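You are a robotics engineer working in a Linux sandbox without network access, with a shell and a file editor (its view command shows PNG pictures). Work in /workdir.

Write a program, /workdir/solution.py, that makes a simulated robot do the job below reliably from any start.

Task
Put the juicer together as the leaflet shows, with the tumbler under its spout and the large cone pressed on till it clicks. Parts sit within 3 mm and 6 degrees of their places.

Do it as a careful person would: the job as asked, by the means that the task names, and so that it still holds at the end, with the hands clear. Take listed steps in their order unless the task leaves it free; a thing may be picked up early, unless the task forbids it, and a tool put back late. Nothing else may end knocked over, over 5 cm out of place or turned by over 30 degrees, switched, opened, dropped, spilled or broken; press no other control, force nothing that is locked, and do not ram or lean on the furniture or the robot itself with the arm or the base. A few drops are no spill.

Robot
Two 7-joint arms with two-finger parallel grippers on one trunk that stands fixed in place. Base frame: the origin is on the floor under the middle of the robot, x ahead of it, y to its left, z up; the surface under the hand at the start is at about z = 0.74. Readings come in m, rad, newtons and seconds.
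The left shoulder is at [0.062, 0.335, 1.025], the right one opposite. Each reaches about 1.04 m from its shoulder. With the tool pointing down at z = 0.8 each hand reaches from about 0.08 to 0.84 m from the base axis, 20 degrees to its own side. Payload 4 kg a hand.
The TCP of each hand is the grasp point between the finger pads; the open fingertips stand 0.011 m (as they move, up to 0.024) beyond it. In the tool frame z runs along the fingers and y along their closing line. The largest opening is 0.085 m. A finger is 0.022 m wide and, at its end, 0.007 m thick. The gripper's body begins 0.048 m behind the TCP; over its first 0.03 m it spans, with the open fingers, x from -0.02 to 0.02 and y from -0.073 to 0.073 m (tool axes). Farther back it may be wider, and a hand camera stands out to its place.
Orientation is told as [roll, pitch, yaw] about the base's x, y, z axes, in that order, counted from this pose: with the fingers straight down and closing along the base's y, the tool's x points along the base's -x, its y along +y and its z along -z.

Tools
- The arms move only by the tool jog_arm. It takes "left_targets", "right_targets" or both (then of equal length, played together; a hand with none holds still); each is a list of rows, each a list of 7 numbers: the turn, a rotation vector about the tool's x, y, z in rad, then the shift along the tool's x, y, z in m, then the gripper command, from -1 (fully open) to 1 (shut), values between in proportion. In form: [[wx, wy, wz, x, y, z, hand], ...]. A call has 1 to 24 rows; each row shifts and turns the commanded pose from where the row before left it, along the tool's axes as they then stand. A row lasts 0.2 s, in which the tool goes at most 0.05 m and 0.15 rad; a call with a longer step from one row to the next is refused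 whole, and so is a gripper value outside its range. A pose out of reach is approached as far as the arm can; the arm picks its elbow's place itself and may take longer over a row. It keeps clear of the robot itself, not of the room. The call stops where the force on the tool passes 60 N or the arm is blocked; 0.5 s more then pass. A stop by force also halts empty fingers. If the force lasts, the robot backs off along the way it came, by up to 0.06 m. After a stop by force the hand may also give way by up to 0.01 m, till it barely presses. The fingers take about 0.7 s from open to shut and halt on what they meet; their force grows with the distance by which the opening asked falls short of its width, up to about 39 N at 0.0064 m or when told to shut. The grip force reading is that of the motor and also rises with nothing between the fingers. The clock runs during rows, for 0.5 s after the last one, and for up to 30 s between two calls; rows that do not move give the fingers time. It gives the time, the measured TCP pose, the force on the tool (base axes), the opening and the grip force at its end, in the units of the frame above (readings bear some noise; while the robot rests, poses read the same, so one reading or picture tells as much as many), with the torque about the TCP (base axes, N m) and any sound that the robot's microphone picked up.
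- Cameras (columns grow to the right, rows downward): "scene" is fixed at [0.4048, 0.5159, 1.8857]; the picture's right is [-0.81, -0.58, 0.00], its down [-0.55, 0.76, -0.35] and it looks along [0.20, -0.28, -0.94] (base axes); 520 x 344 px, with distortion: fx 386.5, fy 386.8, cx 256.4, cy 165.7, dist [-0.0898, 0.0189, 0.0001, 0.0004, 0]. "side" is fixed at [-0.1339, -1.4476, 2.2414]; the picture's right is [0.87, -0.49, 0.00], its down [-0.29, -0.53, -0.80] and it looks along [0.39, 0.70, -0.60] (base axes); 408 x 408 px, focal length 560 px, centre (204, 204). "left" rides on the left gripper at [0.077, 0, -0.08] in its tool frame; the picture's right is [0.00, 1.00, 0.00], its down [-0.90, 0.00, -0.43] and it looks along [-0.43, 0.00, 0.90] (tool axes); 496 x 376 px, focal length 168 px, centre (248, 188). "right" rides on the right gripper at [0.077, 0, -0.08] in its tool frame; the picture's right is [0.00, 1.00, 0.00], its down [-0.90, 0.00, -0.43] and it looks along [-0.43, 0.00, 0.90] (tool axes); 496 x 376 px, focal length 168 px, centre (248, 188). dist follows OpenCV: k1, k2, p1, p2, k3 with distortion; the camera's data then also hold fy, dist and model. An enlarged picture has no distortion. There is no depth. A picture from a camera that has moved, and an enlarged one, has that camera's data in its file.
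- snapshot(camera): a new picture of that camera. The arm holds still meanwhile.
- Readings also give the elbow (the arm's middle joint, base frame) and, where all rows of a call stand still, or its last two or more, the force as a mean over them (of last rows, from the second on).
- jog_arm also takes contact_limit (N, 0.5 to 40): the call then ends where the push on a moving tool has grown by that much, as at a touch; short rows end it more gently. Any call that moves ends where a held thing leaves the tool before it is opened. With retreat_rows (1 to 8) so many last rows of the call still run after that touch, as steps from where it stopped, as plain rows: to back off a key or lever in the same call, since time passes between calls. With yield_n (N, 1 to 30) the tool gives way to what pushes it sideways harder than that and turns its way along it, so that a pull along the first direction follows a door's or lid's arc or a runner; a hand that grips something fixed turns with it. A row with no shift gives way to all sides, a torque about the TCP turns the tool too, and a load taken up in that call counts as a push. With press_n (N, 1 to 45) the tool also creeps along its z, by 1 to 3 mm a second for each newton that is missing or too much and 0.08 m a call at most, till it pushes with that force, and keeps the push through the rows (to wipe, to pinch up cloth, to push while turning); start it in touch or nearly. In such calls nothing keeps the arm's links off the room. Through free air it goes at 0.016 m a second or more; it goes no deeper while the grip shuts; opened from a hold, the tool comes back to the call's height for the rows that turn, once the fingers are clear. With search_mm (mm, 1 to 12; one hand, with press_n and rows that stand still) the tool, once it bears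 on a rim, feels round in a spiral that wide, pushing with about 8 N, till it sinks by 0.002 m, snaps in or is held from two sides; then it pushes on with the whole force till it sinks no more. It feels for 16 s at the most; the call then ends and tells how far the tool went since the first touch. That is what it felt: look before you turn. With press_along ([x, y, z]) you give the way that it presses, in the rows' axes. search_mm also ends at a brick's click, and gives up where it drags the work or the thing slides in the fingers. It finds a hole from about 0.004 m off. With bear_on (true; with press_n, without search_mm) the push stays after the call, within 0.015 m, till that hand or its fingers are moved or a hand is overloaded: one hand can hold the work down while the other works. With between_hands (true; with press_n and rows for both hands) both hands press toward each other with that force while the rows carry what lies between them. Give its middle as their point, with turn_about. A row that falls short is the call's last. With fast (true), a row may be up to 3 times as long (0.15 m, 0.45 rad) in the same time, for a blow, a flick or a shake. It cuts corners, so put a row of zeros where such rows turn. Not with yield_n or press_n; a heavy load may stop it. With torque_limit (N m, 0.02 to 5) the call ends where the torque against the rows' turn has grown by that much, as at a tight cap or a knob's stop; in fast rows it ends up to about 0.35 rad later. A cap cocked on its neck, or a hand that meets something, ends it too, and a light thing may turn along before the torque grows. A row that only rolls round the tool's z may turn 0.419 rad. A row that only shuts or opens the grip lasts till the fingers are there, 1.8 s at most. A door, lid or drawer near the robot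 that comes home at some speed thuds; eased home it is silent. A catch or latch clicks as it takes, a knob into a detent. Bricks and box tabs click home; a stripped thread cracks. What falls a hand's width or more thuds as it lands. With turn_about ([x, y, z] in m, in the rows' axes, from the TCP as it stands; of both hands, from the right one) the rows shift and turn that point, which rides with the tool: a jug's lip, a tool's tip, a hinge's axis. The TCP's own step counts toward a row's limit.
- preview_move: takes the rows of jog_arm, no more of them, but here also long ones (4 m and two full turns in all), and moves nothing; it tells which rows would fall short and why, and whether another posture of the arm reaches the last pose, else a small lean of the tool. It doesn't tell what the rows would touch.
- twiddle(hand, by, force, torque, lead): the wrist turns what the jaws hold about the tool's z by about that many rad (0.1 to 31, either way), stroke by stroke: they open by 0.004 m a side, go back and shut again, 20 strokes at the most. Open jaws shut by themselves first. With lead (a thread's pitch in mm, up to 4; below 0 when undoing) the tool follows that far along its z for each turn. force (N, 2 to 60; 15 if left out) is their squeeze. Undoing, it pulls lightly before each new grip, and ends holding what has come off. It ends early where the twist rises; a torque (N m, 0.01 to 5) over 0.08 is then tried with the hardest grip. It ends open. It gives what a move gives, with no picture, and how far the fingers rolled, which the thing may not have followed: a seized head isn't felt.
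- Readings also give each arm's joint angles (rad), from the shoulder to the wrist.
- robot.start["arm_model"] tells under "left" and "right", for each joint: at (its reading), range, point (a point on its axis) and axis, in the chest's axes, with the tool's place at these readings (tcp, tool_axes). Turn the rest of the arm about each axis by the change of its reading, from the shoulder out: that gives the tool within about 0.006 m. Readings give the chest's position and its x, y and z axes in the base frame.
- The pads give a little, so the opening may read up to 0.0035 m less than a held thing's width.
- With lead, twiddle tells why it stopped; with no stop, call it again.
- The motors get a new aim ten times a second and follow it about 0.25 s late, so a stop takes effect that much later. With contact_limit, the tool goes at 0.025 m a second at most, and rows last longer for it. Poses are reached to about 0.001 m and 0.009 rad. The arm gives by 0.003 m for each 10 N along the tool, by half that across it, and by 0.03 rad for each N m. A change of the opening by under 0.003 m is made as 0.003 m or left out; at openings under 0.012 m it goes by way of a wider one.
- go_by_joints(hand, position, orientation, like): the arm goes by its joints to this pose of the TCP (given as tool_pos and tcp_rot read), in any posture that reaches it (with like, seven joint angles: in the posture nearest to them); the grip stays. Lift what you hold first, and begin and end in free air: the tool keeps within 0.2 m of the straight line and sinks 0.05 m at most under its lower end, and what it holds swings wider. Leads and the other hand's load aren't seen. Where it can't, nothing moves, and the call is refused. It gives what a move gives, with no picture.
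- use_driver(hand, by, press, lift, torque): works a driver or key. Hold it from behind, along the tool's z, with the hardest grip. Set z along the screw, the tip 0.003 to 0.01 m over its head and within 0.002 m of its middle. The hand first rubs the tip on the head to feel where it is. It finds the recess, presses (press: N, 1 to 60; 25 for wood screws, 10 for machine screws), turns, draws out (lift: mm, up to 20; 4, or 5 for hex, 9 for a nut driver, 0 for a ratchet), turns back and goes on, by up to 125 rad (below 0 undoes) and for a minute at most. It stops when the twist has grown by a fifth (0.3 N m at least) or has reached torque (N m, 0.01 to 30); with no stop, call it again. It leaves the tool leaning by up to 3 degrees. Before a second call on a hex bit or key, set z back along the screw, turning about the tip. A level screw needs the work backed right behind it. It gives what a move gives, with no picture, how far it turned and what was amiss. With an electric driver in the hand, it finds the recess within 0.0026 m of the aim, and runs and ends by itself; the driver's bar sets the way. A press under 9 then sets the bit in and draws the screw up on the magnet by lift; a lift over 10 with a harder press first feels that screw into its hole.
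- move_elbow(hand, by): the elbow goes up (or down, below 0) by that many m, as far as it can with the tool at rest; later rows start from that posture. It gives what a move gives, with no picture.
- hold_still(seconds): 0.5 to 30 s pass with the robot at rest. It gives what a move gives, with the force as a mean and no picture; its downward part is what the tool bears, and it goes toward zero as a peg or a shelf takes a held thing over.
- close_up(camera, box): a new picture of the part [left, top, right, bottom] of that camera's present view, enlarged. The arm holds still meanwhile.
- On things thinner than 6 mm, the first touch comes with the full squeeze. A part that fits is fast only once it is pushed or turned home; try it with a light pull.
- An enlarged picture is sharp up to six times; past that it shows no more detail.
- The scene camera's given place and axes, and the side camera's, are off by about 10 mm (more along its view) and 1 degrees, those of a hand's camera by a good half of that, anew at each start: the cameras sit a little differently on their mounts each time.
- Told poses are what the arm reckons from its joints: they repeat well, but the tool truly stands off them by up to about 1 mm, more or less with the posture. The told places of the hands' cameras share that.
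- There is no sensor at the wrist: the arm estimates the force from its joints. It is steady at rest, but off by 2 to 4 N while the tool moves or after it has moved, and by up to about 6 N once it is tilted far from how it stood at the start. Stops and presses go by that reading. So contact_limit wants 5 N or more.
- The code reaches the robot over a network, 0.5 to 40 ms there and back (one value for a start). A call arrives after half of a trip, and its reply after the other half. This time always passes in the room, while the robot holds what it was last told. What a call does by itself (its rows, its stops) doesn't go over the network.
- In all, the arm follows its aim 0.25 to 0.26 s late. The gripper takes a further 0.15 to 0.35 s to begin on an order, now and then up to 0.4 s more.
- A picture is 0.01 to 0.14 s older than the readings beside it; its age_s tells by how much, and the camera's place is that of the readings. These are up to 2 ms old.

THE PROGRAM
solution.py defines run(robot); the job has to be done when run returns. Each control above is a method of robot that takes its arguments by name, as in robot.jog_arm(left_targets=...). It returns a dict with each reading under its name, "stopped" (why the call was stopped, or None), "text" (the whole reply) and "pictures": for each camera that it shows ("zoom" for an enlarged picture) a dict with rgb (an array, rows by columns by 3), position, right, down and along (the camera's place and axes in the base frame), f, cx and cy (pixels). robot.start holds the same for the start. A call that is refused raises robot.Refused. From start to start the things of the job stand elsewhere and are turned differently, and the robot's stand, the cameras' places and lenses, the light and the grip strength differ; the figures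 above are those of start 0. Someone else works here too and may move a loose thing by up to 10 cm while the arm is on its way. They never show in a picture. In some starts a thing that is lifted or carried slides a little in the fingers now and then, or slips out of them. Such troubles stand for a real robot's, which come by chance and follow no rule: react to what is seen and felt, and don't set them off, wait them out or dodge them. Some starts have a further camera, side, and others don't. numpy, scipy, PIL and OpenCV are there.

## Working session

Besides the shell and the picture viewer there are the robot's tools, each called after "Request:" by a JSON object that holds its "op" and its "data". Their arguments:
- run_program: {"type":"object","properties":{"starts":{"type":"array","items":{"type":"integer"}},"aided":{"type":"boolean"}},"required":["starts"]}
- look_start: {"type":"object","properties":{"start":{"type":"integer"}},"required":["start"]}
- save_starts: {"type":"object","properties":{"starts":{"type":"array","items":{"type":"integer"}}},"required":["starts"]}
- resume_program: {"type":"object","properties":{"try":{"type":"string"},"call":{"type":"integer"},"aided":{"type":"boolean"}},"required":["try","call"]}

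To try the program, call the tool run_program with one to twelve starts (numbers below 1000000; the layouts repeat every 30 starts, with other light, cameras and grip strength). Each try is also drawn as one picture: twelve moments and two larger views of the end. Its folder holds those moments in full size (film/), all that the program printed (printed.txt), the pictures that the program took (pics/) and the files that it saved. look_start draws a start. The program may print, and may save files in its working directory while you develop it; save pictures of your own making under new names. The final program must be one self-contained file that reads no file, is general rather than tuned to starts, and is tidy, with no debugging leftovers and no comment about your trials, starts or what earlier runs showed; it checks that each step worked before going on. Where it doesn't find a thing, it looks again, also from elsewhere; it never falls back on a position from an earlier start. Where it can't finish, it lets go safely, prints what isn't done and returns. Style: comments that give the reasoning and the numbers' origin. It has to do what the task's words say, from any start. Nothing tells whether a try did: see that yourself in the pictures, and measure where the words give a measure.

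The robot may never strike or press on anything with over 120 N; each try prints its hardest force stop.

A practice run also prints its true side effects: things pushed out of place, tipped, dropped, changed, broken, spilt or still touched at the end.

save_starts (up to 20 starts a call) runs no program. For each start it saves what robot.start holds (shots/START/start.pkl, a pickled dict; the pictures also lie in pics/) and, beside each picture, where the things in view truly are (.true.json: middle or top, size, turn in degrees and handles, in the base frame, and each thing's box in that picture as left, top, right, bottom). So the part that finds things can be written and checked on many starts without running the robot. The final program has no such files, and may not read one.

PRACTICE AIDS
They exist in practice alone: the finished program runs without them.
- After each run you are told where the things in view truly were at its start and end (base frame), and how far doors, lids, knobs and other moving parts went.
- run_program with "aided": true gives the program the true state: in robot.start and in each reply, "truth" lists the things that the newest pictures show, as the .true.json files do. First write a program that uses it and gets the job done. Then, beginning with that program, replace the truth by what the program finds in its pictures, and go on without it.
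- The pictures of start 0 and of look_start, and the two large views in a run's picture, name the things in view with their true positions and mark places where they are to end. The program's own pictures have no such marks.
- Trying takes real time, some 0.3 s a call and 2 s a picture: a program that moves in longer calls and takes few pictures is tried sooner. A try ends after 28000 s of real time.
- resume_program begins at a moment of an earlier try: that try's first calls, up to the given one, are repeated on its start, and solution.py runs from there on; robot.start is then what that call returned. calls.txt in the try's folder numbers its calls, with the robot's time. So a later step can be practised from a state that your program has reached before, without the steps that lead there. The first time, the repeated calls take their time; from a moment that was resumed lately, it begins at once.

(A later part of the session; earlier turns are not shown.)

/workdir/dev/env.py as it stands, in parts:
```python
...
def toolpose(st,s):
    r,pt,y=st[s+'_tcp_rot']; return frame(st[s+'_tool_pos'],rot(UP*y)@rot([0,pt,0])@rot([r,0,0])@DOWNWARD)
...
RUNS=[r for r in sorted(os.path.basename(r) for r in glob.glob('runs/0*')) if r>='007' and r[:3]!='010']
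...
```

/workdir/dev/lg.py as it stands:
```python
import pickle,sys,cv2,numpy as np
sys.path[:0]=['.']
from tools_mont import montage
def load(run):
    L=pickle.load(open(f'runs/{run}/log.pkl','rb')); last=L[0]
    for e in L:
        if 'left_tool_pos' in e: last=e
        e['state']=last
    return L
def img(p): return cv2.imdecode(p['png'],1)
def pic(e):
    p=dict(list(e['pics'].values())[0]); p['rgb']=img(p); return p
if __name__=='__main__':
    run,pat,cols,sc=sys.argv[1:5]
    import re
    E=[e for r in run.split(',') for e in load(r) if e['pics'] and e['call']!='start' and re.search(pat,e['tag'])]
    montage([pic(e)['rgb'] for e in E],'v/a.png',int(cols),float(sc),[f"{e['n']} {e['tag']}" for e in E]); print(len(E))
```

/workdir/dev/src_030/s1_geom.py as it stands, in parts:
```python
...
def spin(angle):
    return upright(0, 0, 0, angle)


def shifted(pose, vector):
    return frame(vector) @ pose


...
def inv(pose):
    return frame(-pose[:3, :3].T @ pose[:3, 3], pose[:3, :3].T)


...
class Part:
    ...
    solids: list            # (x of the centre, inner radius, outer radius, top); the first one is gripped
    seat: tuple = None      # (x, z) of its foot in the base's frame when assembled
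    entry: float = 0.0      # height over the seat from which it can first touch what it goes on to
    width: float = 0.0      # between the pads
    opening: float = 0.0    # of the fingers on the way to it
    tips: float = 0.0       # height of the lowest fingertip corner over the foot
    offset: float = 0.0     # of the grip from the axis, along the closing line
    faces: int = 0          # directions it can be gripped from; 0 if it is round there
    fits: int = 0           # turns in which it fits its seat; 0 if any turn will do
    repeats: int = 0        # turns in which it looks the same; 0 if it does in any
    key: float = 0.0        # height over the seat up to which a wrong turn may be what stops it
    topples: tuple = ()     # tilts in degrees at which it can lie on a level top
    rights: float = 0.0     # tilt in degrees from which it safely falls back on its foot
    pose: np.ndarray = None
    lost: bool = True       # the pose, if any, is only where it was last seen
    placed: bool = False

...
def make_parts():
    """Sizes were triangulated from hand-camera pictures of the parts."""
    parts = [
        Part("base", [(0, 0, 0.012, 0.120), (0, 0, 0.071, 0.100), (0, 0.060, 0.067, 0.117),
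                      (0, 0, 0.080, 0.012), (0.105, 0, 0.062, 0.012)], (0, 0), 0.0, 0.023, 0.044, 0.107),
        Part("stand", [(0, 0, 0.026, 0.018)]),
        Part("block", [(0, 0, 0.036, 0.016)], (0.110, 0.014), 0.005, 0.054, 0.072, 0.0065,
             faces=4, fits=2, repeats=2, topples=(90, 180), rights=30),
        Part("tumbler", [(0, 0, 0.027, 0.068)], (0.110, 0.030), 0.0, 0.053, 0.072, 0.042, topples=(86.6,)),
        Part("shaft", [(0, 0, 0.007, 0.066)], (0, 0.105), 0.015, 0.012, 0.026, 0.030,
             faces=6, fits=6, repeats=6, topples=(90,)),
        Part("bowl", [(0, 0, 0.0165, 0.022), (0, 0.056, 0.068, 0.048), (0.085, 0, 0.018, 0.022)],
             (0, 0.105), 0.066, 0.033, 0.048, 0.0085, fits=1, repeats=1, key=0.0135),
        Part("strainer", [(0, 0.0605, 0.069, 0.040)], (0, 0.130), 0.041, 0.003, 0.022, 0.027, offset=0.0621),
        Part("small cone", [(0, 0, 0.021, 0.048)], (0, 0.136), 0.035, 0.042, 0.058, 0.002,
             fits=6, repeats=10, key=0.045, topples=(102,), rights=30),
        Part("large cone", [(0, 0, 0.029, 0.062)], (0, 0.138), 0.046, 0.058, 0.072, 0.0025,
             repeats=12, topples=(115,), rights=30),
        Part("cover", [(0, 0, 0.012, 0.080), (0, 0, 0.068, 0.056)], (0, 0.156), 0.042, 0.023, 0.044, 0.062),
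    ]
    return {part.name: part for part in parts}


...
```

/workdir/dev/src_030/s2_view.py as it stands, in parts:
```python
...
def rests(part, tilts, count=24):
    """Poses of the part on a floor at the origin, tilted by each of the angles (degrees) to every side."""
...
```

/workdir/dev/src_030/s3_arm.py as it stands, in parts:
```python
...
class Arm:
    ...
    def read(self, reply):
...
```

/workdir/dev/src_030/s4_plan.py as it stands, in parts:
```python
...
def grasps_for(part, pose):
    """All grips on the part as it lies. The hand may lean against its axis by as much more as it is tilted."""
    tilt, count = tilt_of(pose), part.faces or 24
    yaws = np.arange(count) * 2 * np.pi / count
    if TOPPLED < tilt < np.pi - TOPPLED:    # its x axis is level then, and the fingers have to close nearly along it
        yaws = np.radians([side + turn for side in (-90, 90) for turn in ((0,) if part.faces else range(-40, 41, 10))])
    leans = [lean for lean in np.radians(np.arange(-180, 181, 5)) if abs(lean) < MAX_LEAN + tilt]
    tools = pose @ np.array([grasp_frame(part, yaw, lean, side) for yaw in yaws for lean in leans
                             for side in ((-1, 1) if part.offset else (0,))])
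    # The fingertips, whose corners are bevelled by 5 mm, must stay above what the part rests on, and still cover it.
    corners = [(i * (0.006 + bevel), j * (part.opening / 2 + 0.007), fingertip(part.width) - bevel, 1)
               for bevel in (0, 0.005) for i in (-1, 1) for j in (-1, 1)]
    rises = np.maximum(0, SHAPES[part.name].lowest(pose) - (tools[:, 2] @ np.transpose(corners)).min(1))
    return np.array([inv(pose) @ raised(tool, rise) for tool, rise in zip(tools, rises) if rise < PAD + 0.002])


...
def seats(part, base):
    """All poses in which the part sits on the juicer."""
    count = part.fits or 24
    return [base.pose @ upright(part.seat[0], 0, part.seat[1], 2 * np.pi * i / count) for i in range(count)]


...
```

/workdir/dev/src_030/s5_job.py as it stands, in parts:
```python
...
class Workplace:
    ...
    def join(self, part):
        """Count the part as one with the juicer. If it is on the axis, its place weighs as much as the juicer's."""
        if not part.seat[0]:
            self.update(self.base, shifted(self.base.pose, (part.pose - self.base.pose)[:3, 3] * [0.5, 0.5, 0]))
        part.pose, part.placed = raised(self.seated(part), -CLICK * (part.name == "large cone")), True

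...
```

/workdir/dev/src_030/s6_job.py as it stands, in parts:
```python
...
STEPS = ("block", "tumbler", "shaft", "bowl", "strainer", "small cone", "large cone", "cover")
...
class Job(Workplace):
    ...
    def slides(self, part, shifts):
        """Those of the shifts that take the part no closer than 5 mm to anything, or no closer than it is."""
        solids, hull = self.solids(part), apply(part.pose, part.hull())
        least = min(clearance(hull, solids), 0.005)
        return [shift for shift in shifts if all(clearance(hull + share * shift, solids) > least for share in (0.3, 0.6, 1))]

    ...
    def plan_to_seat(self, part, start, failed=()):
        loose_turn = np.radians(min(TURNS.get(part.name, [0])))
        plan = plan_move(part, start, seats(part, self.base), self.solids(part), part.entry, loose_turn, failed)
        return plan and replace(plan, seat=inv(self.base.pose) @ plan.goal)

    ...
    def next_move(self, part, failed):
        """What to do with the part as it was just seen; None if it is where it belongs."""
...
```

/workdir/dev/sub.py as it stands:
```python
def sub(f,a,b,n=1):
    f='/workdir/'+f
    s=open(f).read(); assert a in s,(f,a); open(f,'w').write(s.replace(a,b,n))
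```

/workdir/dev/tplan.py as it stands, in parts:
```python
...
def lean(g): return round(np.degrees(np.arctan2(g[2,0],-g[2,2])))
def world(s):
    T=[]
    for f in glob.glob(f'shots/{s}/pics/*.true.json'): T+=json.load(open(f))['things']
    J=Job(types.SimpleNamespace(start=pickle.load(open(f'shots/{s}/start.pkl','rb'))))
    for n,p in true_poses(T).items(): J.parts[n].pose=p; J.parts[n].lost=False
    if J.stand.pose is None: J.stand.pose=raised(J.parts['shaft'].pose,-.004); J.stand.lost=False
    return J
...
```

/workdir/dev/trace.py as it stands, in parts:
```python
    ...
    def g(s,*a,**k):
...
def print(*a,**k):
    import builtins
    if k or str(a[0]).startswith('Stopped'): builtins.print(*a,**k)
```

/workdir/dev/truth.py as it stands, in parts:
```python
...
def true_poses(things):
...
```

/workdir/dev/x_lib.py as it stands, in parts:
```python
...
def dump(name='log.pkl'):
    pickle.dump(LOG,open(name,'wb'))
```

```bash
cd /workdir && cat src/s2_view.py
```

```text
# ---------------------------------------------------------------- fitting shapes to pictures

class View:
    """A hand-camera picture, the place it was taken from, and how much of it the hand leaves free."""

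    def __init__(self, picture, tool, mount, gap=None, grey=0.0):
        self.camera, self.grey = tool @ mount, grey
        self.focal, self.centre = picture["f"], np.array([picture["cx"], picture["cy"]]) - 0.5
        # The square root evens out the grain between dark and bright areas.
        self.image = cv2.GaussianBlur(16 * np.sqrt(picture["rgb"].astype(np.float32) + 4), (0, 0), 0.8)
        self.free = np.zeros(self.image.shape[:2], np.float32)
        self.free[2:-2, 2:-2] = 1
        for corners in hand_blocks(gap) if gap is not None else ():
            cv2.fillConvexPoly(self.free, cv2.convexHull(self.project(apply(tool, corners)).round().astype(np.int32)), 0)
        # Edge directions as doubled angles, so that dark-on-light and light-on-dark count alike.
        dx, dy = cv2.Sobel(self.image, cv2.CV_32F, 1, 0) / 8, cv2.Sobel(self.image, cv2.CV_32F, 0, 1) / 8
        power = (dx * dx + dy * dy).mean(2)
        self.grain = 0.7 + 2 * np.sqrt(np.median(power))
        scale = self.free / (power + self.grain ** 2)
        self.field = np.dstack([(dx * dx - dy * dy).mean(2) * scale, (2 * dx * dy).mean(2) * scale, self.free])
        self.blurred = {0: self.field}

    @cached_property
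    def colours(self):
        """Brightness and tints against the table's grey, as in COLOURS, with the free share as a fourth channel."""
        logs = 2 * np.log(self.image) @ np.array([[1 / 3, 1, 0], [1 / 3, -1, 1], [1 / 3, 0, -1]], np.float32)
        return np.dstack([logs - self.grey, self.free])

    def table_colour(self):
        table = sample(self.colours, self.project(WORKTOP + grid([0.2, 0.4, 0], 0.01))[None])[0]
        return np.median(table[table[:, 3] > 0.99, :3], axis=0)

    def project(self, points):
        local = (points - self.camera[:3, 3]) @ self.camera[:3, :3]
        return self.centre + self.focal * local[..., :2] / np.maximum(local[..., 2:], 0.002)

    def pixel(self, point):
        """Size of a pixel at the point, in m."""
        return max((point - self.camera[:3, 3]) @ self.camera[:3, 2], 0.02) / self.focal

    def edges(self, body, pose, others=(), most=300):
        """Evenly spread points on the edges of the body that show here, and their normals in the picture.

        A body is a list of (shape, its pose in the body's frame); `others` are (shape, pose) that may hide it.
        """
        placed = [(shape, pose @ offset) for shape, offset in body]
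        found = []
        for shape, where in placed:
            # Marks are too fine to show from afar, and on a fallen part their turn is not known.
            marks = self.pixel(where[:3, 3]) < 0.0012 and tilt_of(where) < TOPPLED
            points, steps, lifted = shape.edges(apply(inv(where), self.camera[:3, 3]), marks)
            found.append([apply(where, points), apply(where, points + steps), apply(where, lifted)])
        points, ends, lifted = np.concatenate(found, axis=1)
        along = self.project(ends) - self.project(points)
        length = np.minimum(np.linalg.norm(along, axis=1), 30)
        chosen = np.flatnonzero(np.diff(np.cumsum(length) // max(2.5, length.sum() / most), prepend=0))
        for shape, where in placed + list(others):
            if len(shape.profile):
                chosen = chosen[~shape.hides(apply(inv(where), lifted[chosen]), apply(inv(where), self.camera[:3, 3]))]
        return points[chosen], along[chosen, ::-1] * [1, -1] / np.linalg.norm(along[chosen], axis=1, keepdims=True)

    def agreement(self, points, normals, shifts, blur=0):
        """For each shift of the edges: their summed agreement with the picture's, and how many are in sight."""
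        if blur not in self.blurred:
            self.blurred[blur] = cv2.GaussianBlur(self.field, (0, 0), blur)
        cosine, sine, free = sample(self.blurred[blur], self.project(points + shifts[:, None])).transpose(2, 0, 1)
        # Edges in a rare direction count more; else any straight line would pass for the shaft, ends or no ends.
        weights = (normals @ np.linalg.inv(normals.T @ normals + (0.1 * len(normals) + 1) * np.eye(2)) * normals).sum(1)
        weights *= len(normals) / max(weights.sum(), 1e-9)
        x, y = normals.T
        return np.array([cosine * (x * x - y * y) + sine * (2 * x * y), free]) @ weights

    def match(self, points, normals, reach):
        """The picture's edge within `reach` pixels across each point, and how far to trust it."""
        pixels, steps = self.project(points), np.arange(-reach - 1, reach + 1.1, 0.5)
        across = pixels[:, None] + steps[:, None] * normals[:, None]
        along = normals[:, None, ::-1] * [1, -1]
        profile = sum(sample(self.image, across + k * along, cv2.INTER_CUBIC) for k in (-1.5, 0, 1.5)) / 3
        slope = np.sqrt(((profile[:, 2:] - profile[:, :-2]) ** 2).mean(2))
        before, middle, after = slope[:, :-2], slope[:, 1:-1], slope[:, 2:]
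        trust = ((middle >= before) & (middle > after)) * middle ** 2 / (middle ** 2 + self.grain ** 2)
        trust *= sample(self.free, across[:, 2:-2]) > 0.99
        offset = steps[2:-2] + 0.25 * (before - after) / np.minimum(before - 2 * middle + after, -1e-6)
        best = np.arange(len(points)), (trust * middle ** 0.3 * np.exp(-(steps[2:-2] / reach) ** 2)).argmax(1)
        return pixels + np.clip(offset[best], -reach, reach)[:, None] * normals, trust[best]


def sample(image, pixels, method=cv2.INTER_LINEAR):
    if not pixels.size:
        return np.zeros(pixels.shape[:-1] + image.shape[2:])
    return cv2.remap(image, np.clip(pixels, -9, 9999).astype(np.float32), None, method)


def hand_blocks(gap):
    """Corners of convex blocks that cover the fingers, links and palm, in the tool frame."""
    half, tip = gap / 2, fingertip(gap)
    sections = [(tip + 0.0005, 0.012, half - 0.0005, half + 0.008), (tip - 0.025, 0.012, half - 0.0005, half + 0.0095),
                (tip - 0.027, 0.015, half - 0.0005, half + 0.016), (tip - 0.038, 0.020, half - 0.002, half + 0.020),
                (tip - 0.052, 0.020, 0.7 * half - 0.004, half + 0.033), (-0.075, 0.021, 0.0, max(half + 0.03, 0.06))]
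    blocks = [[(i * x, side * y, z) for z, x, *ys in pair for y in ys for i in (-1, 1)]
              for pair in zip(sections, sections[1:]) for side in (-1, 1)]
    return np.array(blocks + [[(i * x, j * y, z) for z, x, y in ((-0.047, 0.012, 0.018), (-0.075, 0.04, 0.04))
                               for i in (-1, 1) for j in (-1, 1)]])


def grid(spans, steps):
    """All combinations of even steps from -span to span, as rows."""
    counts = np.round(np.divide(spans, steps)).astype(int)
    axes = [np.arange(-count, count + 1) * span / max(count, 1) for span, count in zip(spans, counts)]
    return np.stack(np.meshgrid(*axes), -1).reshape(-1, len(spans))


def alone(name):
    """A body of one shape."""
    return [(SHAPES[name], np.eye(4))]


def flat(shift, turn=0.0):
    """Spans for `locate` that keep a body's height and tilt."""
    return [shift, shift, 0, 0, 0, turn]


def agreement(views, body, pose, others, shifts=np.zeros((1, 3)), step=0.0):
    """As View.agreement, over several views, with the pictures blurred to suit the step between the shifts."""
    return sum(view.agreement(*view.edges(body, pose, others, 150 if step else 300), shifts,
                              round(0.5 * step / view.pixel(pose[:3, 3]))) for view in views)


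def support(*arguments):
    """Share of the body's edges that the pictures bear out. A body out of sight has none."""
    agreed, in_sight = agreement(*arguments)
    return agreed / (in_sight + 8)


def displaced(pose, pivot, change):
    return pivot @ frame(change[:3], rot(change[3:])) @ inv(pivot) @ pose


def refine(views, body, pose, pivot, spans, change, others, reach):
    """Least squares on the edges' distances, with the spans as a soft limit on the change."""
    free = np.flatnonzero(spans)
    change = np.array(change, float)
    for share in (1, 0.6, 0.3, 0, 0):
        current, sights = displaced(pose, pivot, change), []
        for view in views:
            points, normals = view.edges(body, current, others)
            pixels = max(2, round(share * reach / view.pixel(current[:3, 3])))
            sights.append((view, apply(inv(current), points), normals, pixels, *view.match(points, normals, pixels)))

        def misses(trial):
            where = displaced(pose, pivot, trial)
            return np.concatenate([((view.project(apply(where, points)) - found) * normals).sum(1)
                                   for view, points, normals, _, found, _ in sights])

        trust = np.concatenate([sight[5] for sight in sights])
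        scale = np.concatenate([np.full(len(sight[5]), 0.4 * sight[3]) for sight in sights])
        for _ in range(3):
            miss = misses(change)
            slopes = np.column_stack([(misses(change + 1e-5 * np.eye(6)[i]) - miss) / 1e-5 * spans[i] for i in free])
            # Neighbouring points err alike, so each counts as little.
            weighted = slopes.T * (0.3 * trust / (1 + (miss / scale) ** 2))
            change[free] -= spans[free] * np.linalg.solve(weighted @ slopes + np.eye(len(free)),
                                                          weighted @ miss + change[free] / spans[free])
    return displaced(pose, pivot, change)


def locate(views, body, pose, spans, others=(), pivot=None, size=0.05):
    """The body's best pose near the given one, and its support.

    `spans` says how far to look: three shifts and three turns, in the axes of `pivot` (the pose itself if None).
    A coarse sweep comes first; `size` is the lever at which a turn counts as a shift.
    """
    pivot, spans = pose if pivot is None else pivot, np.array(spans, float)
    step = 1.5 * min(view.pixel(pose[:3, 3]) for view in views)
    while True:
        shifts, turns = grid(spans[:3], step), grid(spans[3:], step / size)
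        if len(turns) <= 130 and len(shifts) <= 8000 and len(shifts) * len(turns) <= 30000:
            break
        step *= 1.2
    scores = np.array([agreement(views, body, displaced(pose, pivot, [0, 0, 0, *turn]), others,
                                 shifts @ pivot[:3, :3].T, step)[0] for turn in turns])
    results = []
    for _ in range(6):
        i, j = np.unravel_index(scores.argmax(), scores.shape)
        results.append(refine(views, body, pose, pivot, spans, [*shifts[j], *turns[i]], others, 1.5 * step))
        near = np.linalg.norm(turns - turns[i], axis=1)[:, None] * size + np.linalg.norm(shifts - shifts[j], axis=1)
        scores[near < 2.5 * step] = 0
        if scores.max() <= 0:
            break
    # The views disagree among themselves by a millimetre or so, so each is judged where it fits best.
    slack = grid([0.001 * (len(views) > 1)] * 3, 0.0005)
    agreed, in_sight = np.transpose([sum(max(agreement([view], body, fitted, others, slack).T, key=lambda sums: sums[0])
                                         for view in views) for fitted in results])
    best = (agreed - 0.25 * in_sight).argmax()
    return results[best], agreed[best] / (in_sight[best] + 8)


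def likeness(views, name, pose, shifts=np.zeros((1, 3))):
    """From 0 to 1: how well the colours suit the part, for each shift of the pose."""
    radius, height, colour = COLOURS[name]
    middle, spread = np.transpose(colour)
    spread *= 1 + 0.3 * (tilt_of(pose) > TOPPLED)       # a fallen part catches the light in other ways
    points = apply(pose, ring(radius, height, 6)) + shifts[:, None]
    seen = np.concatenate([sample(view.colours, view.project(points)) for view in views], axis=1)
    fit = np.exp(-(((seen[..., :3] - middle) / spread) ** 4).sum(-1))
    return (fit * seen[..., 3]).sum(1) / (seen[..., 3].sum(1) + 0.5)


def rests(part, tilts, count=24):
    """Poses of the part on a floor at the origin, tilted by each of the angles (degrees) to every side."""
    poses = []
    for tilt in tilts:
        pose = frame(axes=rot([np.radians(tilt), 0, 0])) @ frame(-UP * part.height / 2)
        poses += [spin(2 * np.pi * k / count) @ raised(pose, -SHAPES[part.name].lowest(pose)) for k in range(count)]
    return poses


def scan(views, part, poses, centre, spans, others, allowed, step):
    """The part's likeliest allowed poses within `spans` of the centre, as (score from 0 to 1, pose), the best first.

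    `poses` are those it may have at the origin. The area is swept in tiles, within which the part's outline
    hardly changes. Colour rules out most places before the edges are compared.
    """
    body, found = alone(part.name), []
    counts = np.maximum(1, np.ceil(np.divide(spans, 0.041))).astype(int)
    shifts = grid(spans / counts, [step, step, 2 * step])
    for tile in np.ndindex(*counts) if views else ():
        middle = centre + (2 * np.array(tile) + 1 - counts) * spans / counts
        near = sorted(views, key=lambda view: np.linalg.norm(view.camera[:3, 3] - middle))[:4]
        for pose in (shifted(pose, middle) for pose in poses):
            scores = likeness(near, part.name, pose, shifts)
            likely = shifts[scores > 0.25]
            if len(likely):
                scores = np.sqrt(scores[scores > 0.25]) * support(near, body, pose, others, likely, step)
                found.append((scores.max(), shifted(pose, likely[scores.argmax()]), near))
    results = []
    for _, pose, near in leaders([item for item in found if allowed(item[1])], part, 4)[:10]:
        freedom = [0.006, 0.006, 0.006, 0.15, 0.15, 0.15] if spans[2] else flat(0.006, 0.3 * (len(poses) > 1))
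        pose, share = locate(near, body, pose, freedom, others, frame(apply(pose, UP * part.height / 2)), part.extent)
        if part.length > part.radius:       # a nose or a spout may point any way
            pose, share = locate(near, body, pose, flat(0.006, np.pi), others, size=0.08)
        results.append((share * np.sqrt(likeness(near, part.name, pose)[0]), pose))
    return leaders(results, part, 1)


def leaders(items, part, count):
    """Items (score, pose, ...) by falling score, with no more than `count` of them at one place."""
    items = sorted(items, key=lambda item: -item[0])[:200]
    places = np.array([apply(item[1], UP * part.height / 2) for item in items])
    return [item for i, item in enumerate(items) if (np.linalg.norm(places[:i] - places[i], axis=1) < 0.02).sum() < count]
```

```bash
cd /workdir && cat dev/env.py; cat dev/offs3.py; cat dev/truth.py; cat dev/spy.py
```

```text
import sys,time,glob,re,os; sys.path[:0]=['dev','.']
for _f in ('s1_geom','s2_shapes','s2_view','s3_arm','s4_plan'): exec(compile(open(f'src/{_f}.py').read(),_f,'exec'))
exec(open('dev/truth.py').read())
from lg import load,pic,pickle,montage
np.set_printoptions(precision=1,floatmode="fixed",suppress=True,linewidth=190)
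def toolpose(st,s):
    r,pt,y=st[s+'_tcp_rot']; return frame(st[s+'_tool_pos'],rot(UP*y)@rot([0,pt,0])@rot([r,0,0])@DOWNWARD)
MOUNTS=pickle.load(open('dev/mounts.pkl','rb')) if os.path.exists('dev/mounts.pkl') else {}
def mkview(run,e,mask=True,mount=None):
    s=e['kw']['camera']; p=pic(e)
    v=View(p,raised(toolpose(e['state'],s),-e.get('sags',{}).get(s,0)),MOUNTS.get((run,s),CAMERA) if mount is None else mount,e['state'][s+'_finger_gap'] if mask else None)
    v.rgb=p['rgb']; v.e=e; v.run=run; v.side=s; return v
def shots(run,pat): return [e for e in load(run) if e['pics'] and e['call']!='start' and re.search(pat,e['tag'])]
def one(n): return [(SHAPES[n],np.eye(4))]
def draw(v,items,k=2,others=(),gamma=1,mask=True,crop=None):
    im=cv2.resize((255*(v.rgb/255.)**gamma).astype(np.uint8),None,fx=k,fy=k,interpolation=cv2.INTER_CUBIC)
    if mask:
        for c in cv2.findContours(cv2.resize(v.free,None,fx=k,fy=k).round().astype(np.uint8),cv2.RETR_LIST,cv2.CHAIN_APPROX_NONE)[0]: cv2.drawContours(im,[c],0,(0,128,255),1)
    U=[]
    for body,pose in items:
        for u in v.project(v.edges(body,pose,others,400)[0]):
            U.append(u*k)
            if np.all(np.abs(u)<5000): cv2.circle(im,(int(round((u[0]+.5)*k-.5)),int(round((u[1]+.5)*k-.5))),2,(0,255,0),-1)
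    if crop:
        c=(np.min(U,0)+np.max(U,0))/2; h=max(np.ptp(U,axis=0))/2*1.2
        im=cv2.warpAffine(im,np.array([[crop/2/h,0,crop/2-c[0]*crop/2/h],[0,crop/2/h,crop/2-c[1]*crop/2/h]]),(crop,crop),flags=cv2.INTER_AREA)
    return im
def dpose(a,b):
    q=inv(a)@b; return np.r_[q[:3,3]*1e3,np.degrees(rotvec(q[:3,:3]))]
RUNS=[r for r in sorted(os.path.basename(r) for r in glob.glob('runs/0*')) if r>='007' and r[:3]!='010']
def truths(e):
    T=true_poses(e.get('truth') or []); tilt={NAMES.get(t['name']):t.get('tilt',0) for t in e.get('truth') or []}
    return T,tilt
def oth(T,n): return [(SHAPES[m],p) for m,p in T.items() if m!=n]
def bview(run,e):
    return mkview(run,e,mount=e['mounts'][e['kw']['camera']])
BEST=pickle.load(open('dev/best.pkl','rb')) if os.path.exists('dev/best.pkl') else {}
def tview(run,e): return mkview(run,e,mount=BEST.get((run,e['kw']['camera']),e.get('mounts',{}).get(e['kw']['camera'])))
exec(open('dev/env.py').read())
name='cover'
for run in [r for r in RUNS if re.search(sys.argv[1],r)]:
    L=load(run); W=[e for e in L if re.search(f'seat:{name}.*lower',e['tag'])]
    if not W: continue
    e=W[0]; b=next(x for x in L[e['n']::-1] if x['pics']); a=next(x for x in L[e['n']+1:] if x['pics'])
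    s=next(k[:-8] for k in e['kw'] if k.endswith('_targets'))
    hold=inv(toolpose(b['state'],s))@b['belief'][name]; B=a['belief']['base'][:3,3]+[0,0,.156]
    T=true_poses(a['truth']); ax=np.mean([T[n][:2,3] for n in ('base','shaft','small cone','large cone') if n in T],0)
    print(run[-3:],*[f"{((toolpose(x,s)@hold)[:3,3]-B)*1e3}{'*' if x[s+'_finger_gap']>.026 else ''}" for x in L[e['n']-1:a['n']-3]],'true',(T[name][:2,3]-ax)*1e3)
NAMES={'juicer base':'base','shaft stand':'stand','drip block':'block','amber tumbler':'tumbler','drive shaft':'shaft','juice bowl':'bowl','pulp strainer':'strainer','small cone':'small cone','large cone':'large cone','dust cover':'cover'}
def true_poses(things):
    out={}
    for t in things:
        n=NAMES.get(t['name'])
        if n is None or 'centre' not in t: continue
        y=np.radians(t['yaw']); off={'base':.036,'bowl':.016}.get(n,0)
        yaw=y-np.pi/2
        out[n]=upright(t['centre'][0]-off*np.cos(yaw),t['centre'][1]-off*np.sin(yaw),t['foot_top_z'][0],yaw)
    return out
import pickle, traceback
LOG=[]; TAG=['']
class Spy:
    def __init__(s,r): s.r=r; s.start=r.start; s.Refused=r.Refused; s.n=0; s.keep('start',{},r.start)
    def keep(s,name,kw,rep):
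        e={k:v for k,v in rep.items() if k not in('pictures','arm_model')}
        e['pics']={c:{**{k:v for k,v in p.items() if k!='rgb'},'png':cv2.imencode('.png',p['rgb'])[1]} for c,p in (rep.get('pictures') or {}).items()}
        e.update(call=name,kw=kw,tag=TAG[0],n=s.n); LOG.append(e); s.n+=1
    def __getattr__(s,name):
        f=getattr(s.r,name)
        def g(**kw):
            rep=f(**kw); s.keep(name,kw,rep); return rep
        return g
def dump(): pickle.dump(LOG,open('log.pkl','wb'))
```

```bash
cd /workdir && cat > dev/t_facet.py <<'EOF'
exec(open('dev/env.py').read())
rows=[]
for run in [r for r in RUNS if r>='018']:
    try: L=load(run)
    except Exception: continue
    for name in ('bowl','small cone','large cone','base','cover','tumbler'):
        for e in L:
            if e['call']=='jog_arm' and re.search(f'take:{name}$',e['tag']):
                s=next(k[:-8] for k in e['kw'] if k.endswith('_targets'))
                if e['kw'][s+'_targets'][-1][6]<.99: continue
                b=next(x for x in L[e['n']::-1] if x['pics'])
                seq=[]
                for x in [b]+[x for x in L[e['n']:e['n']+60] if x['pics']]:
                    if x is not b and abs(x[s+'_finger_gap']-e[s+'_finger_gap'])>.003: break
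                    T=true_poses(x.get('truth') or [])
                    if name not in T: continue
                    y=(inv(T[name])@toolpose(x['state'],s))[:3,1]
                    seq.append((np.degrees(np.arctan2(y[1],y[0]))%360,x['state'][s+'_finger_gap']*1e3))
                rows.append((name,run,e['n'],e[s+'_finger_gap']*1e3,seq))
pickle.dump(rows,open('dev/facet.pkl','wb'))
EOF
sed -i "s/abs(x\[s+'_finger_gap'\]/abs(x['state'][s+'_finger_gap']/" dev/t_facet.py; time python dev/t_facet.py && python - <<'EOF'
import pickle,numpy as np
rows=pickle.load(open('/workdir/dev/facet.pkl','rb'))
R=[r for r in rows if r[0]=='bowl' and len(r[4])>2]
print(len(R))
for r in sorted(R,key=lambda r:round(r[4][0][0]/15)*15%45):
    if abs(r[4][-1][0]-r[4][0][0])%360>1.5 and abs(r[4][-1][0]-r[4][0][0])<358: print(r[1],r[2],f'{r[3]:.1f}',' '.join(f'{a:.1f}/{g:.1f}' for a,g in r[4][:6]))
for k in range(0,180,15):
    G=[r[3] for r in R if round(r[4][0][0]/15)*15%180==k]
    if G: print(k,len(G),np.round(np.mean(G),2),np.round(np.std(G),2))
EOF
```

```text
144
018_start0 154 32.8 89.9/48.4 89.9/32.8 92.0/32.8 91.8/32.8 91.8/32.8
018_start12 184 32.8 90.6/48.3 90.2/32.8 87.2/32.8 87.3/32.8 87.3/32.8
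021_start35 239 32.9 45.8/48.4 45.8/32.9 51.5/32.9 51.5/32.9
022_start77 165 32.9 90.4/48.4 90.5/32.9 87.5/32.9 87.5/32.9 87.5/32.9
024_start70 209 32.9 44.8/48.1 44.7/32.9 58.9/31.5 59.0/31.5 59.0/31.5 59.9/31.2
026_start120 199 32.8 135.6/48.5 135.6/32.8 135.7/32.8 135.7/32.8 139.2/32.8
018_start12 219 31.5 195.0/48.1 199.1/31.3 198.9/31.3 198.9/31.3
026_start108 158 31.9 59.9/48.4 59.9/31.9 65.5/30.8 65.5/30.8 67.2/30.4 67.1/30.4
026_start125 313 31.5 59.1/48.3 60.1/31.5 59.5/31.5 59.5/31.5 67.5/30.4 68.4/30.4
026_start125 386 31.5 105.1/48.3 112.1/30.4 112.2/30.4 112.2/30.4 112.8/30.4 112.6/30.4
029_start153 205 31.5 60.3/48.1 60.3/31.5 60.7/31.5 60.7/31.5 60.7/31.5 60.5/31.5
029_start161 162 31.6 60.7/48.4 60.2/31.6 68.6/30.4 68.6/30.4 68.1/30.4 67.4/30.4
023_start65 198 31.5 30.1/48.3 30.2/31.5 22.4/30.4 22.8/30.4 22.8/30.4 22.8/30.8
024_start62 211 31.6 74.7/48.4 74.7/31.6 67.7/30.5 67.7/30.5 67.0/30.5 67.8/30.5
030_start181 161 31.6 255.0/48.1 252.4/31.9 251.0/30.7
030_start182 165 31.9 74.9/48.3 75.0/31.9 73.4/31.5 73.4/31.5 67.5/30.4 67.5/30.4
030_start187 247 32.1 75.5/48.0 75.5/32.1 71.0/31.2 71.0/31.2 68.9/30.9 67.6/30.9
030_start188 175 32.1 75.4/48.4 75.4/32.1 75.1/32.1 75.1/32.1 68.2/30.4 67.2/30.4
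15 1 31.5 0.0
30 10 31.69 0.18
45 24 32.8 0.1
60 37 31.61 0.13
75 39 31.81 0.18
90 23 32.8 0.09
105 4 31.68 0.2
120 3 31.83 0.17
135 2 32.8 0.0
150 1 31.6 0.0
real	0m16.855s
user	0m11.014s
sys	0m2.484s
```

```bash
cd /workdir && python - <<'EOF'
import pickle,numpy as np
rows=pickle.load(open('/workdir/dev/facet.pkl','rb'))
for name in ('bowl','small cone','large cone','base','cover','tumbler'):
    R=[r for r in rows if r[0]==name and len(r[4])>=1]
    a=np.radians([r[4][min(1,len(r[4])-1)][0] for r in R]); g=np.array([r[3] for r in R]); ok=np.abs(g-np.median(g))<3; a=a[ok]; g=g[ok]
    out=[]
    for n in range(2,50,2):
        A=np.c_[np.ones(len(a)),np.cos(n*a),np.sin(n*a)]; c=np.linalg.lstsq(A,g,rcond=None)[0]
        out.append((round(np.std(g-A@c),2),n,round(np.hypot(*c[1:]),2),round(np.degrees(np.arctan2(-c[2],-c[1]))/n,1)))
    d=[abs((r[4][-1][0]-r[4][0][0]+180)%360-180) for r in R if len(r[4])>2]
    print(name,len(g),np.round(np.percentile(g,[2,50,98]),1),round(g.std(),2),[tuple(map(float,o)) for o in sorted(out)[:2]],'turn',np.round(np.percentile(d,[50,75,90,98]),1) if d else None)
    if name=='base': print([(round(float(np.degrees(x))),round(float(y),1)) for x,y in zip(a,g)])
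EOF
ls dev; ls shots | head -50 | tr '\n' ' '
```

```text
bowl 157 [31.5 31.9 32.9] 0.54 [(0.14, 8.0, 0.73, 21.7), (0.18, 32.0, 0.7, 5.6)] turn [0.4 0.7 3.5 7.7]
small cone 131 [40.3 41.5 42.1] 0.6 [(0.22, 12.0, 0.77, -14.9), (0.53, 24.0, 0.37, -0.1)] turn [ 0.4  0.7  2.2 13.7]
large cone 159 [55.1 57.3 58.1] 0.91 [(0.38, 14.0, 1.18, 0.1), (0.45, 34.0, 1.11, -0.2)] turn [ 0.4  0.8  7.6 34. ]
base 10 [23.3 23.9 24. ] 0.22 [(0.04, 8.0, 0.48, -0.3), (0.04, 12.0, 0.37, -14.5)] turn None
[(60, 24.0), (316, 23.2), (60, 23.9), (30, 23.9), (120, 23.9), (61, 23.9), (60, 23.9), (60, 24.0), (60, 23.9), (60, 24.0)]
cover 133 [23.6 24.  24.1] 0.11 [(0.11, 2.0, 0.04, -84.7), (0.11, 4.0, 0.04, -4.4)] turn [0.3 0.5 1.4 3.8]
tumbler 159 [51.5 52.9 53.3] 0.6 [(0.3, 12.0, 0.68, -14.8), (0.54, 24.0, 0.41, -0.1)] turn [ 0.4  0.6  1.  36. ]
K.pkl
best.pkl
bund.py
c1.py
c2.py
c3.py
cal.py
calls.py
clk.py
env.py
facet.pkl
fin.py
fix.pkl
fix2.pkl
g0.py
g1.py
g2.py
hooks.py
lg.py
mounts.pkl
moves.py
o1.py
o2.py
o3.py
o4.py
offs.py
offs2.py
offs3.py
ot.py
ov.py
post.py
pr.sh
pts.pkl
rep.sh
replay.py
sab.py
sab2.py
slips.py
spy.py
src_015
src_017
src_019
src_021
src_022
src_023
src_024
src_025
src_026
src_027
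src_029
src_030
sub.py
sum.py
t0.py
t1.py
t10.py
t11.py
t12.py
t13.py
t14.py
t15.py
t16.py
t17.py
t2.py
t3.py
t4.py
t5.py
t6.py
t7.py
t8.py
t9.py
t_ax.py
t_ax2.py
t_ax3.py
t_ax4.py
t_c.py
t_cal.py
t_col.py
t_cov.py
t_cov2.py
t_facet.py
t_fit.py
t_hold.py
t_ly.py
t_ly2.py
t_route.py
t_s.py
t_s2.py
t_set.py
t_thr.py
t_z.py
t_z2.py
t_z3.py
tfall.py
tplan.py
tr.sh
trace.py
truth.py
tshove.py
tsweep.py
tune.py
tune2.py
vis0.py
x1.py
x2.py
x3.py
x4.py
x_lib.py
y1.py
y2.py
y3.py
0 1 10 11 12 13 14 15 16 17 18 19 2 3 4 5 6 7 8 9 
```

```bash
cd /workdir && cat dev/tplan.py; cat dev/replay.py; grep -n "faces" src/*.py
```

```text
import json,glob,time,pickle,sys,types
exec(open('solution.py').read().split('NAMES={')[0]); exec(open('dev/truth.py').read())
def lean(g): return round(np.degrees(np.arctan2(g[2,0],-g[2,2])))
def world(s):
    T=[]
    for f in glob.glob(f'shots/{s}/pics/*.true.json'): T+=json.load(open(f))['things']
    J=Job(types.SimpleNamespace(start=pickle.load(open(f'shots/{s}/start.pkl','rb'))))
    for n,p in true_poses(T).items(): J.parts[n].pose=p; J.parts[n].lost=False
    if J.stand.pose is None: J.stand.pose=raised(J.parts['shaft'].pose,-.004); J.stand.lost=False
    return J
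if __name__=='__main__':
  rng=np.random.default_rng(int(sys.argv[2]) if len(sys.argv)>2 else 0)
  for s in range(20):
    J=world(s); o=[];t0=time.time()
    pl=J.next_move(J.base,[])
    if pl: o.append(f'early {((pl.goal-J.base.pose)[:2,3]*1e3).round()} {pl.side} {lean(pl.grasp)}'); J.base.pose=pl.goal
    for n in STEPS:
        p=J.parts[n]; txt=n[:4]+':'
        if sys.argv[1]=='fall':
            if not p.topples: p.pose=seats(p,J.base)[0]; p.placed=True; continue
            while True:
                c=p.pose[:3,3]+rng.uniform(0,1)*(J.base.pose[:3,3]-p.pose[:3,3])+rng.normal(0,.03,3); c[2]=TABLE
                if gaps(c[None],J.solids(p)*[1,1,0,1,1])[0].min()>p.extent: break
            R=rests(p,p.topples); p.pose=shifted(R[rng.integers(len(R))],c)
        for k in range(5):
            pl=J.plan_to_seat(p,p.pose); done=pl is not None
            try: pl=pl or J.plan_relay(p,[])
            except Trouble: txt+=f'NONE({gaps(p.middle[None],J.solids(p))[0].min()*1e3:.0f},{np.degrees(tilt_of(p.pose)):.0f})'; break
            txt+=f"{pl.side[0]}{lean(pl.grasp)}/{pl.cost:.1f}"+('' if done else '>'); p.pose=pl.goal
            if done: break
        o.append(txt); p.pose=seats(p,J.base)[0]; p.placed=True
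    print(s,' '.join(o),round(time.time()-t0,1),flush=True)
# helpers to rebuild a Job from a logged call
exec(open('dev/env.py').read())
import types
for _f in ('s5_job','s6_job'): exec(compile(open(f'src/{_f}.py').read(),_f,'exec'))
class Rep:
    def __init__(s,run):
        s.run=run; s.L=load(run); s.G={e['kw']['camera']:bview(run,e).table_colour() for e in s.L if e['call']=='close_up' and 'calibrate' in e['tag'] and e['kw']['box'][0]<5}
    def views(s,a,b,pat=''):
        vs=[bview(s.run,e) for e in s.L[a:b+1] if e['call']=='close_up' and re.search(pat,e['tag'])]
        for v in vs: v.grey=s.G[v.side]
        return vs
    def job(s,n,current):
        e=next(e for e in s.L[n:] if 'belief' in e); J=Job(types.SimpleNamespace(start=s.L[0]))
        for m,p in e['belief'].items(): J.parts[m].pose=p; J.parts[m].lost=p is None; J.parts[m].placed=m in ('base',*STEPS[:STEPS.index(current)])
        return J
    def true(s,n,name):
        return next(t for e in s.L[n:] for t in e.get('truth') or [] if e['pics'] and NAMES.get(t['name'])==name)
src/s1_geom.py:134:    faces: int = 0          # directions it can be gripped from; 0 if it is round there
src/s1_geom.py:183:             faces=4, fits=2, repeats=2, topples=(90, 180), rights=30),
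src/s1_geom.py:186:             faces=6, fits=6, repeats=6, topples=(90,)),
src/s2_shapes.py:19:        edges = []      # (from, to, normals of the two faces that meet there, crease)
src/s2_shapes.py:34:        for a, b, *faces in edges:
src/s2_shapes.py:36:            samples += [((a + (b - a) * (i + 0.5) / count) / 1000, (b - a) / count / 1000, *faces) for i in range(count)]
src/s4_plan.py:20:    tilt, count = tilt_of(pose), part.faces or 24
src/s4_plan.py:23:        yaws = np.radians([side + turn for side in (-90, 90) for turn in ((0,) if part.faces else range(-40, 41, 10))])
src/s5_job.py:117:        standing = rests(part, [0], 12)[:12 // part.fits if part.faces else 1]
```

```bash
cd /workdir && cat > /tmp/e.py <<'EOF'
exec(open('dev/sub.py').read())
sub('src/s1_geom.py','''    fits: int = 0  ''','''    skew: float = 0.0       # turn of the first of them from x
    fits: int = 0  ''')
sub('src/s1_geom.py','0.0085, fits=1, repeats=1, key=0.0135)','0.0085, faces=8, skew=np.pi / 8, fits=1, repeats=1, key=0.0135)')
sub('src/s1_geom.py','0.066, 0.033, 0.048, 0.0085','0.066, 0.031, 0.047, 0.0085')
sub('src/s4_plan.py','yaws = np.arange(count) * 2 * np.pi / count\n','yaws = part.skew + np.arange(count) * 2 * np.pi / count\n')
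sub('src/s5_job.py','standing = rests(part, [0], 12)[:12 // part.fits if part.faces else 1]','standing = rests(part, [0], 12)[:6 if part.name == "block" else 1]      # the others are round enough')
EOF
python /tmp/e.py && ./build.sh && cat > dev/t_bowl.py <<'EOF'
import sys; sys.argv=['x']
__name__='x'
exec(open('dev/tplan.py').read())
rng=np.random.default_rng(0)
for s in range(20):
    o=[]
    for k in range(5):
        J=world(s)
        if k:
            sh=J.slides(J.base,[np.r_[rng.uniform(-.08,.08,2),0] for _ in range(20)])
            if not sh: continue
            J.base.pose=shifted(J.base.pose,sh[0])@spin(rng.uniform(-.15,.15))
        pl=J.next_move(J.base,[]); txt=''
        if pl: txt='E'; J.base.pose=pl.goal
        for n in STEPS[:3]:
            p=J.parts[n]; p.pose=seats(p,J.base)[0]; p.placed=True
        p=J.parts['bowl']
        for f,sk in ((0,0),(8,np.pi/8)):
            p.faces,p.skew=f,sk
            pl=J.plan_to_seat(p,p.pose); txt+=(f"{pl.side[0]}{lean(pl.grasp)}/{pl.cost:.1f}" if pl else 'NONE')+'>'*(f==0)
        o.append(txt)
    print(s,*o,flush=True)
EOF
python dev/t_bowl.py
```

```text
1716 solution.py
0 l15/0.6>l15/0.6 l15/0.6>l15/0.6 l15/0.6>l10/0.7 l15/0.6>l15/0.6 El15/0.6>l15/0.6
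1 NONE>NONE NONE>NONE NONE>NONE NONE>NONE NONE>NONE
2 l15/0.7>l15/0.7 l10/0.4>l10/0.5 l20/1.0>l20/1.0 l20/1.4>l20/1.4 l20/1.1>l20/1.1
3 l10/0.5>l10/0.5 l10/0.5>l10/0.5 l5/0.3>l5/0.3 l20/1.0>l20/1.0 l15/0.7>l15/0.7
4 l15/0.7>l15/0.7 l20/1.0>l20/1.0 l10/0.5>l10/0.5 l15/0.7>l15/0.7 l15/0.7>l15/0.7
5 l15/0.7>l15/0.8 l15/0.9>l20/1.1 l15/0.9>l20/1.1 l25/2.2>l30/2.7 l10/0.5>l10/0.5
6 l20/1.0>l20/1.0 l25/1.4>l25/1.4 l20/1.1>l20/1.1 l25/1.8>l25/1.8 l20/1.1>l20/1.1
7 El15/0.6>l15/0.7 l0/0.2>l0/0.2 l15/0.9>l15/0.9 l20/1.0>l20/1.2 l0/0.2>l0/0.2
8 l15/0.6>l15/0.6 l10/0.4>l10/0.4 l10/0.5>l10/0.5 l5/0.3>l5/0.3 l5/0.3>l5/0.3
9 l5/0.3>l5/0.3 l15/0.7>l15/0.7 l5/0.3>l5/0.3 l0/0.3>l0/0.3 l0/0.2>l0/0.2
10 l10/0.4>l10/0.4 l15/0.7>l15/0.7 l5/0.3>l5/0.3 l15/0.8>l15/0.8 l10/0.5>l10/0.5
11 l10/0.5>l10/0.5 l10/0.5>l10/0.5 l5/0.3>l5/0.3 l10/0.5>l10/0.5 l15/0.8>l15/0.8
12 l10/0.4>l10/0.4 l10/0.4>l10/0.4 l10/0.4>l10/0.4 l10/0.4>l10/0.4 l10/0.4>l10/0.4
13 l20/0.9>l20/1.0 l20/1.4>l20/1.4 l15/0.6>l15/0.6 r25/1.4>r25/1.4 r25/1.4>r25/1.4
14 l10/0.5>l10/0.5 l10/0.5>l10/0.5 l15/0.7>l15/0.7 l20/1.1>l20/1.1 l15/0.9>l15/0.9
15 l5/0.4>l5/0.4 l15/0.7>l15/0.7 l5/0.4>l5/0.4 l10/0.5>l10/0.5 l5/0.4>l5/0.4
16 l10/0.5>l10/0.5 l20/1.0>l20/1.0 l20/1.0>l20/1.0 l15/0.9>l15/0.9 l15/0.7>l15/0.7
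17 l25/1.6>l25/1.7 l30/2.1>l30/2.2 l30/2.3>l30/2.5 l20/1.3>l25/1.5 l25/1.5>l25/1.6
18 l15/0.8>l15/0.8 l15/0.7>l15/0.7 l15/0.7>l15/0.7 l25/1.5>l25/1.5 l25/1.4>l20/1.5
19 l20/1.1>l20/1.0 l25/2.0>l25/2.0 l30/2.2>l30/2.2 l30/2.2>l30/2.2 l30/2.1>l25/2.2
```

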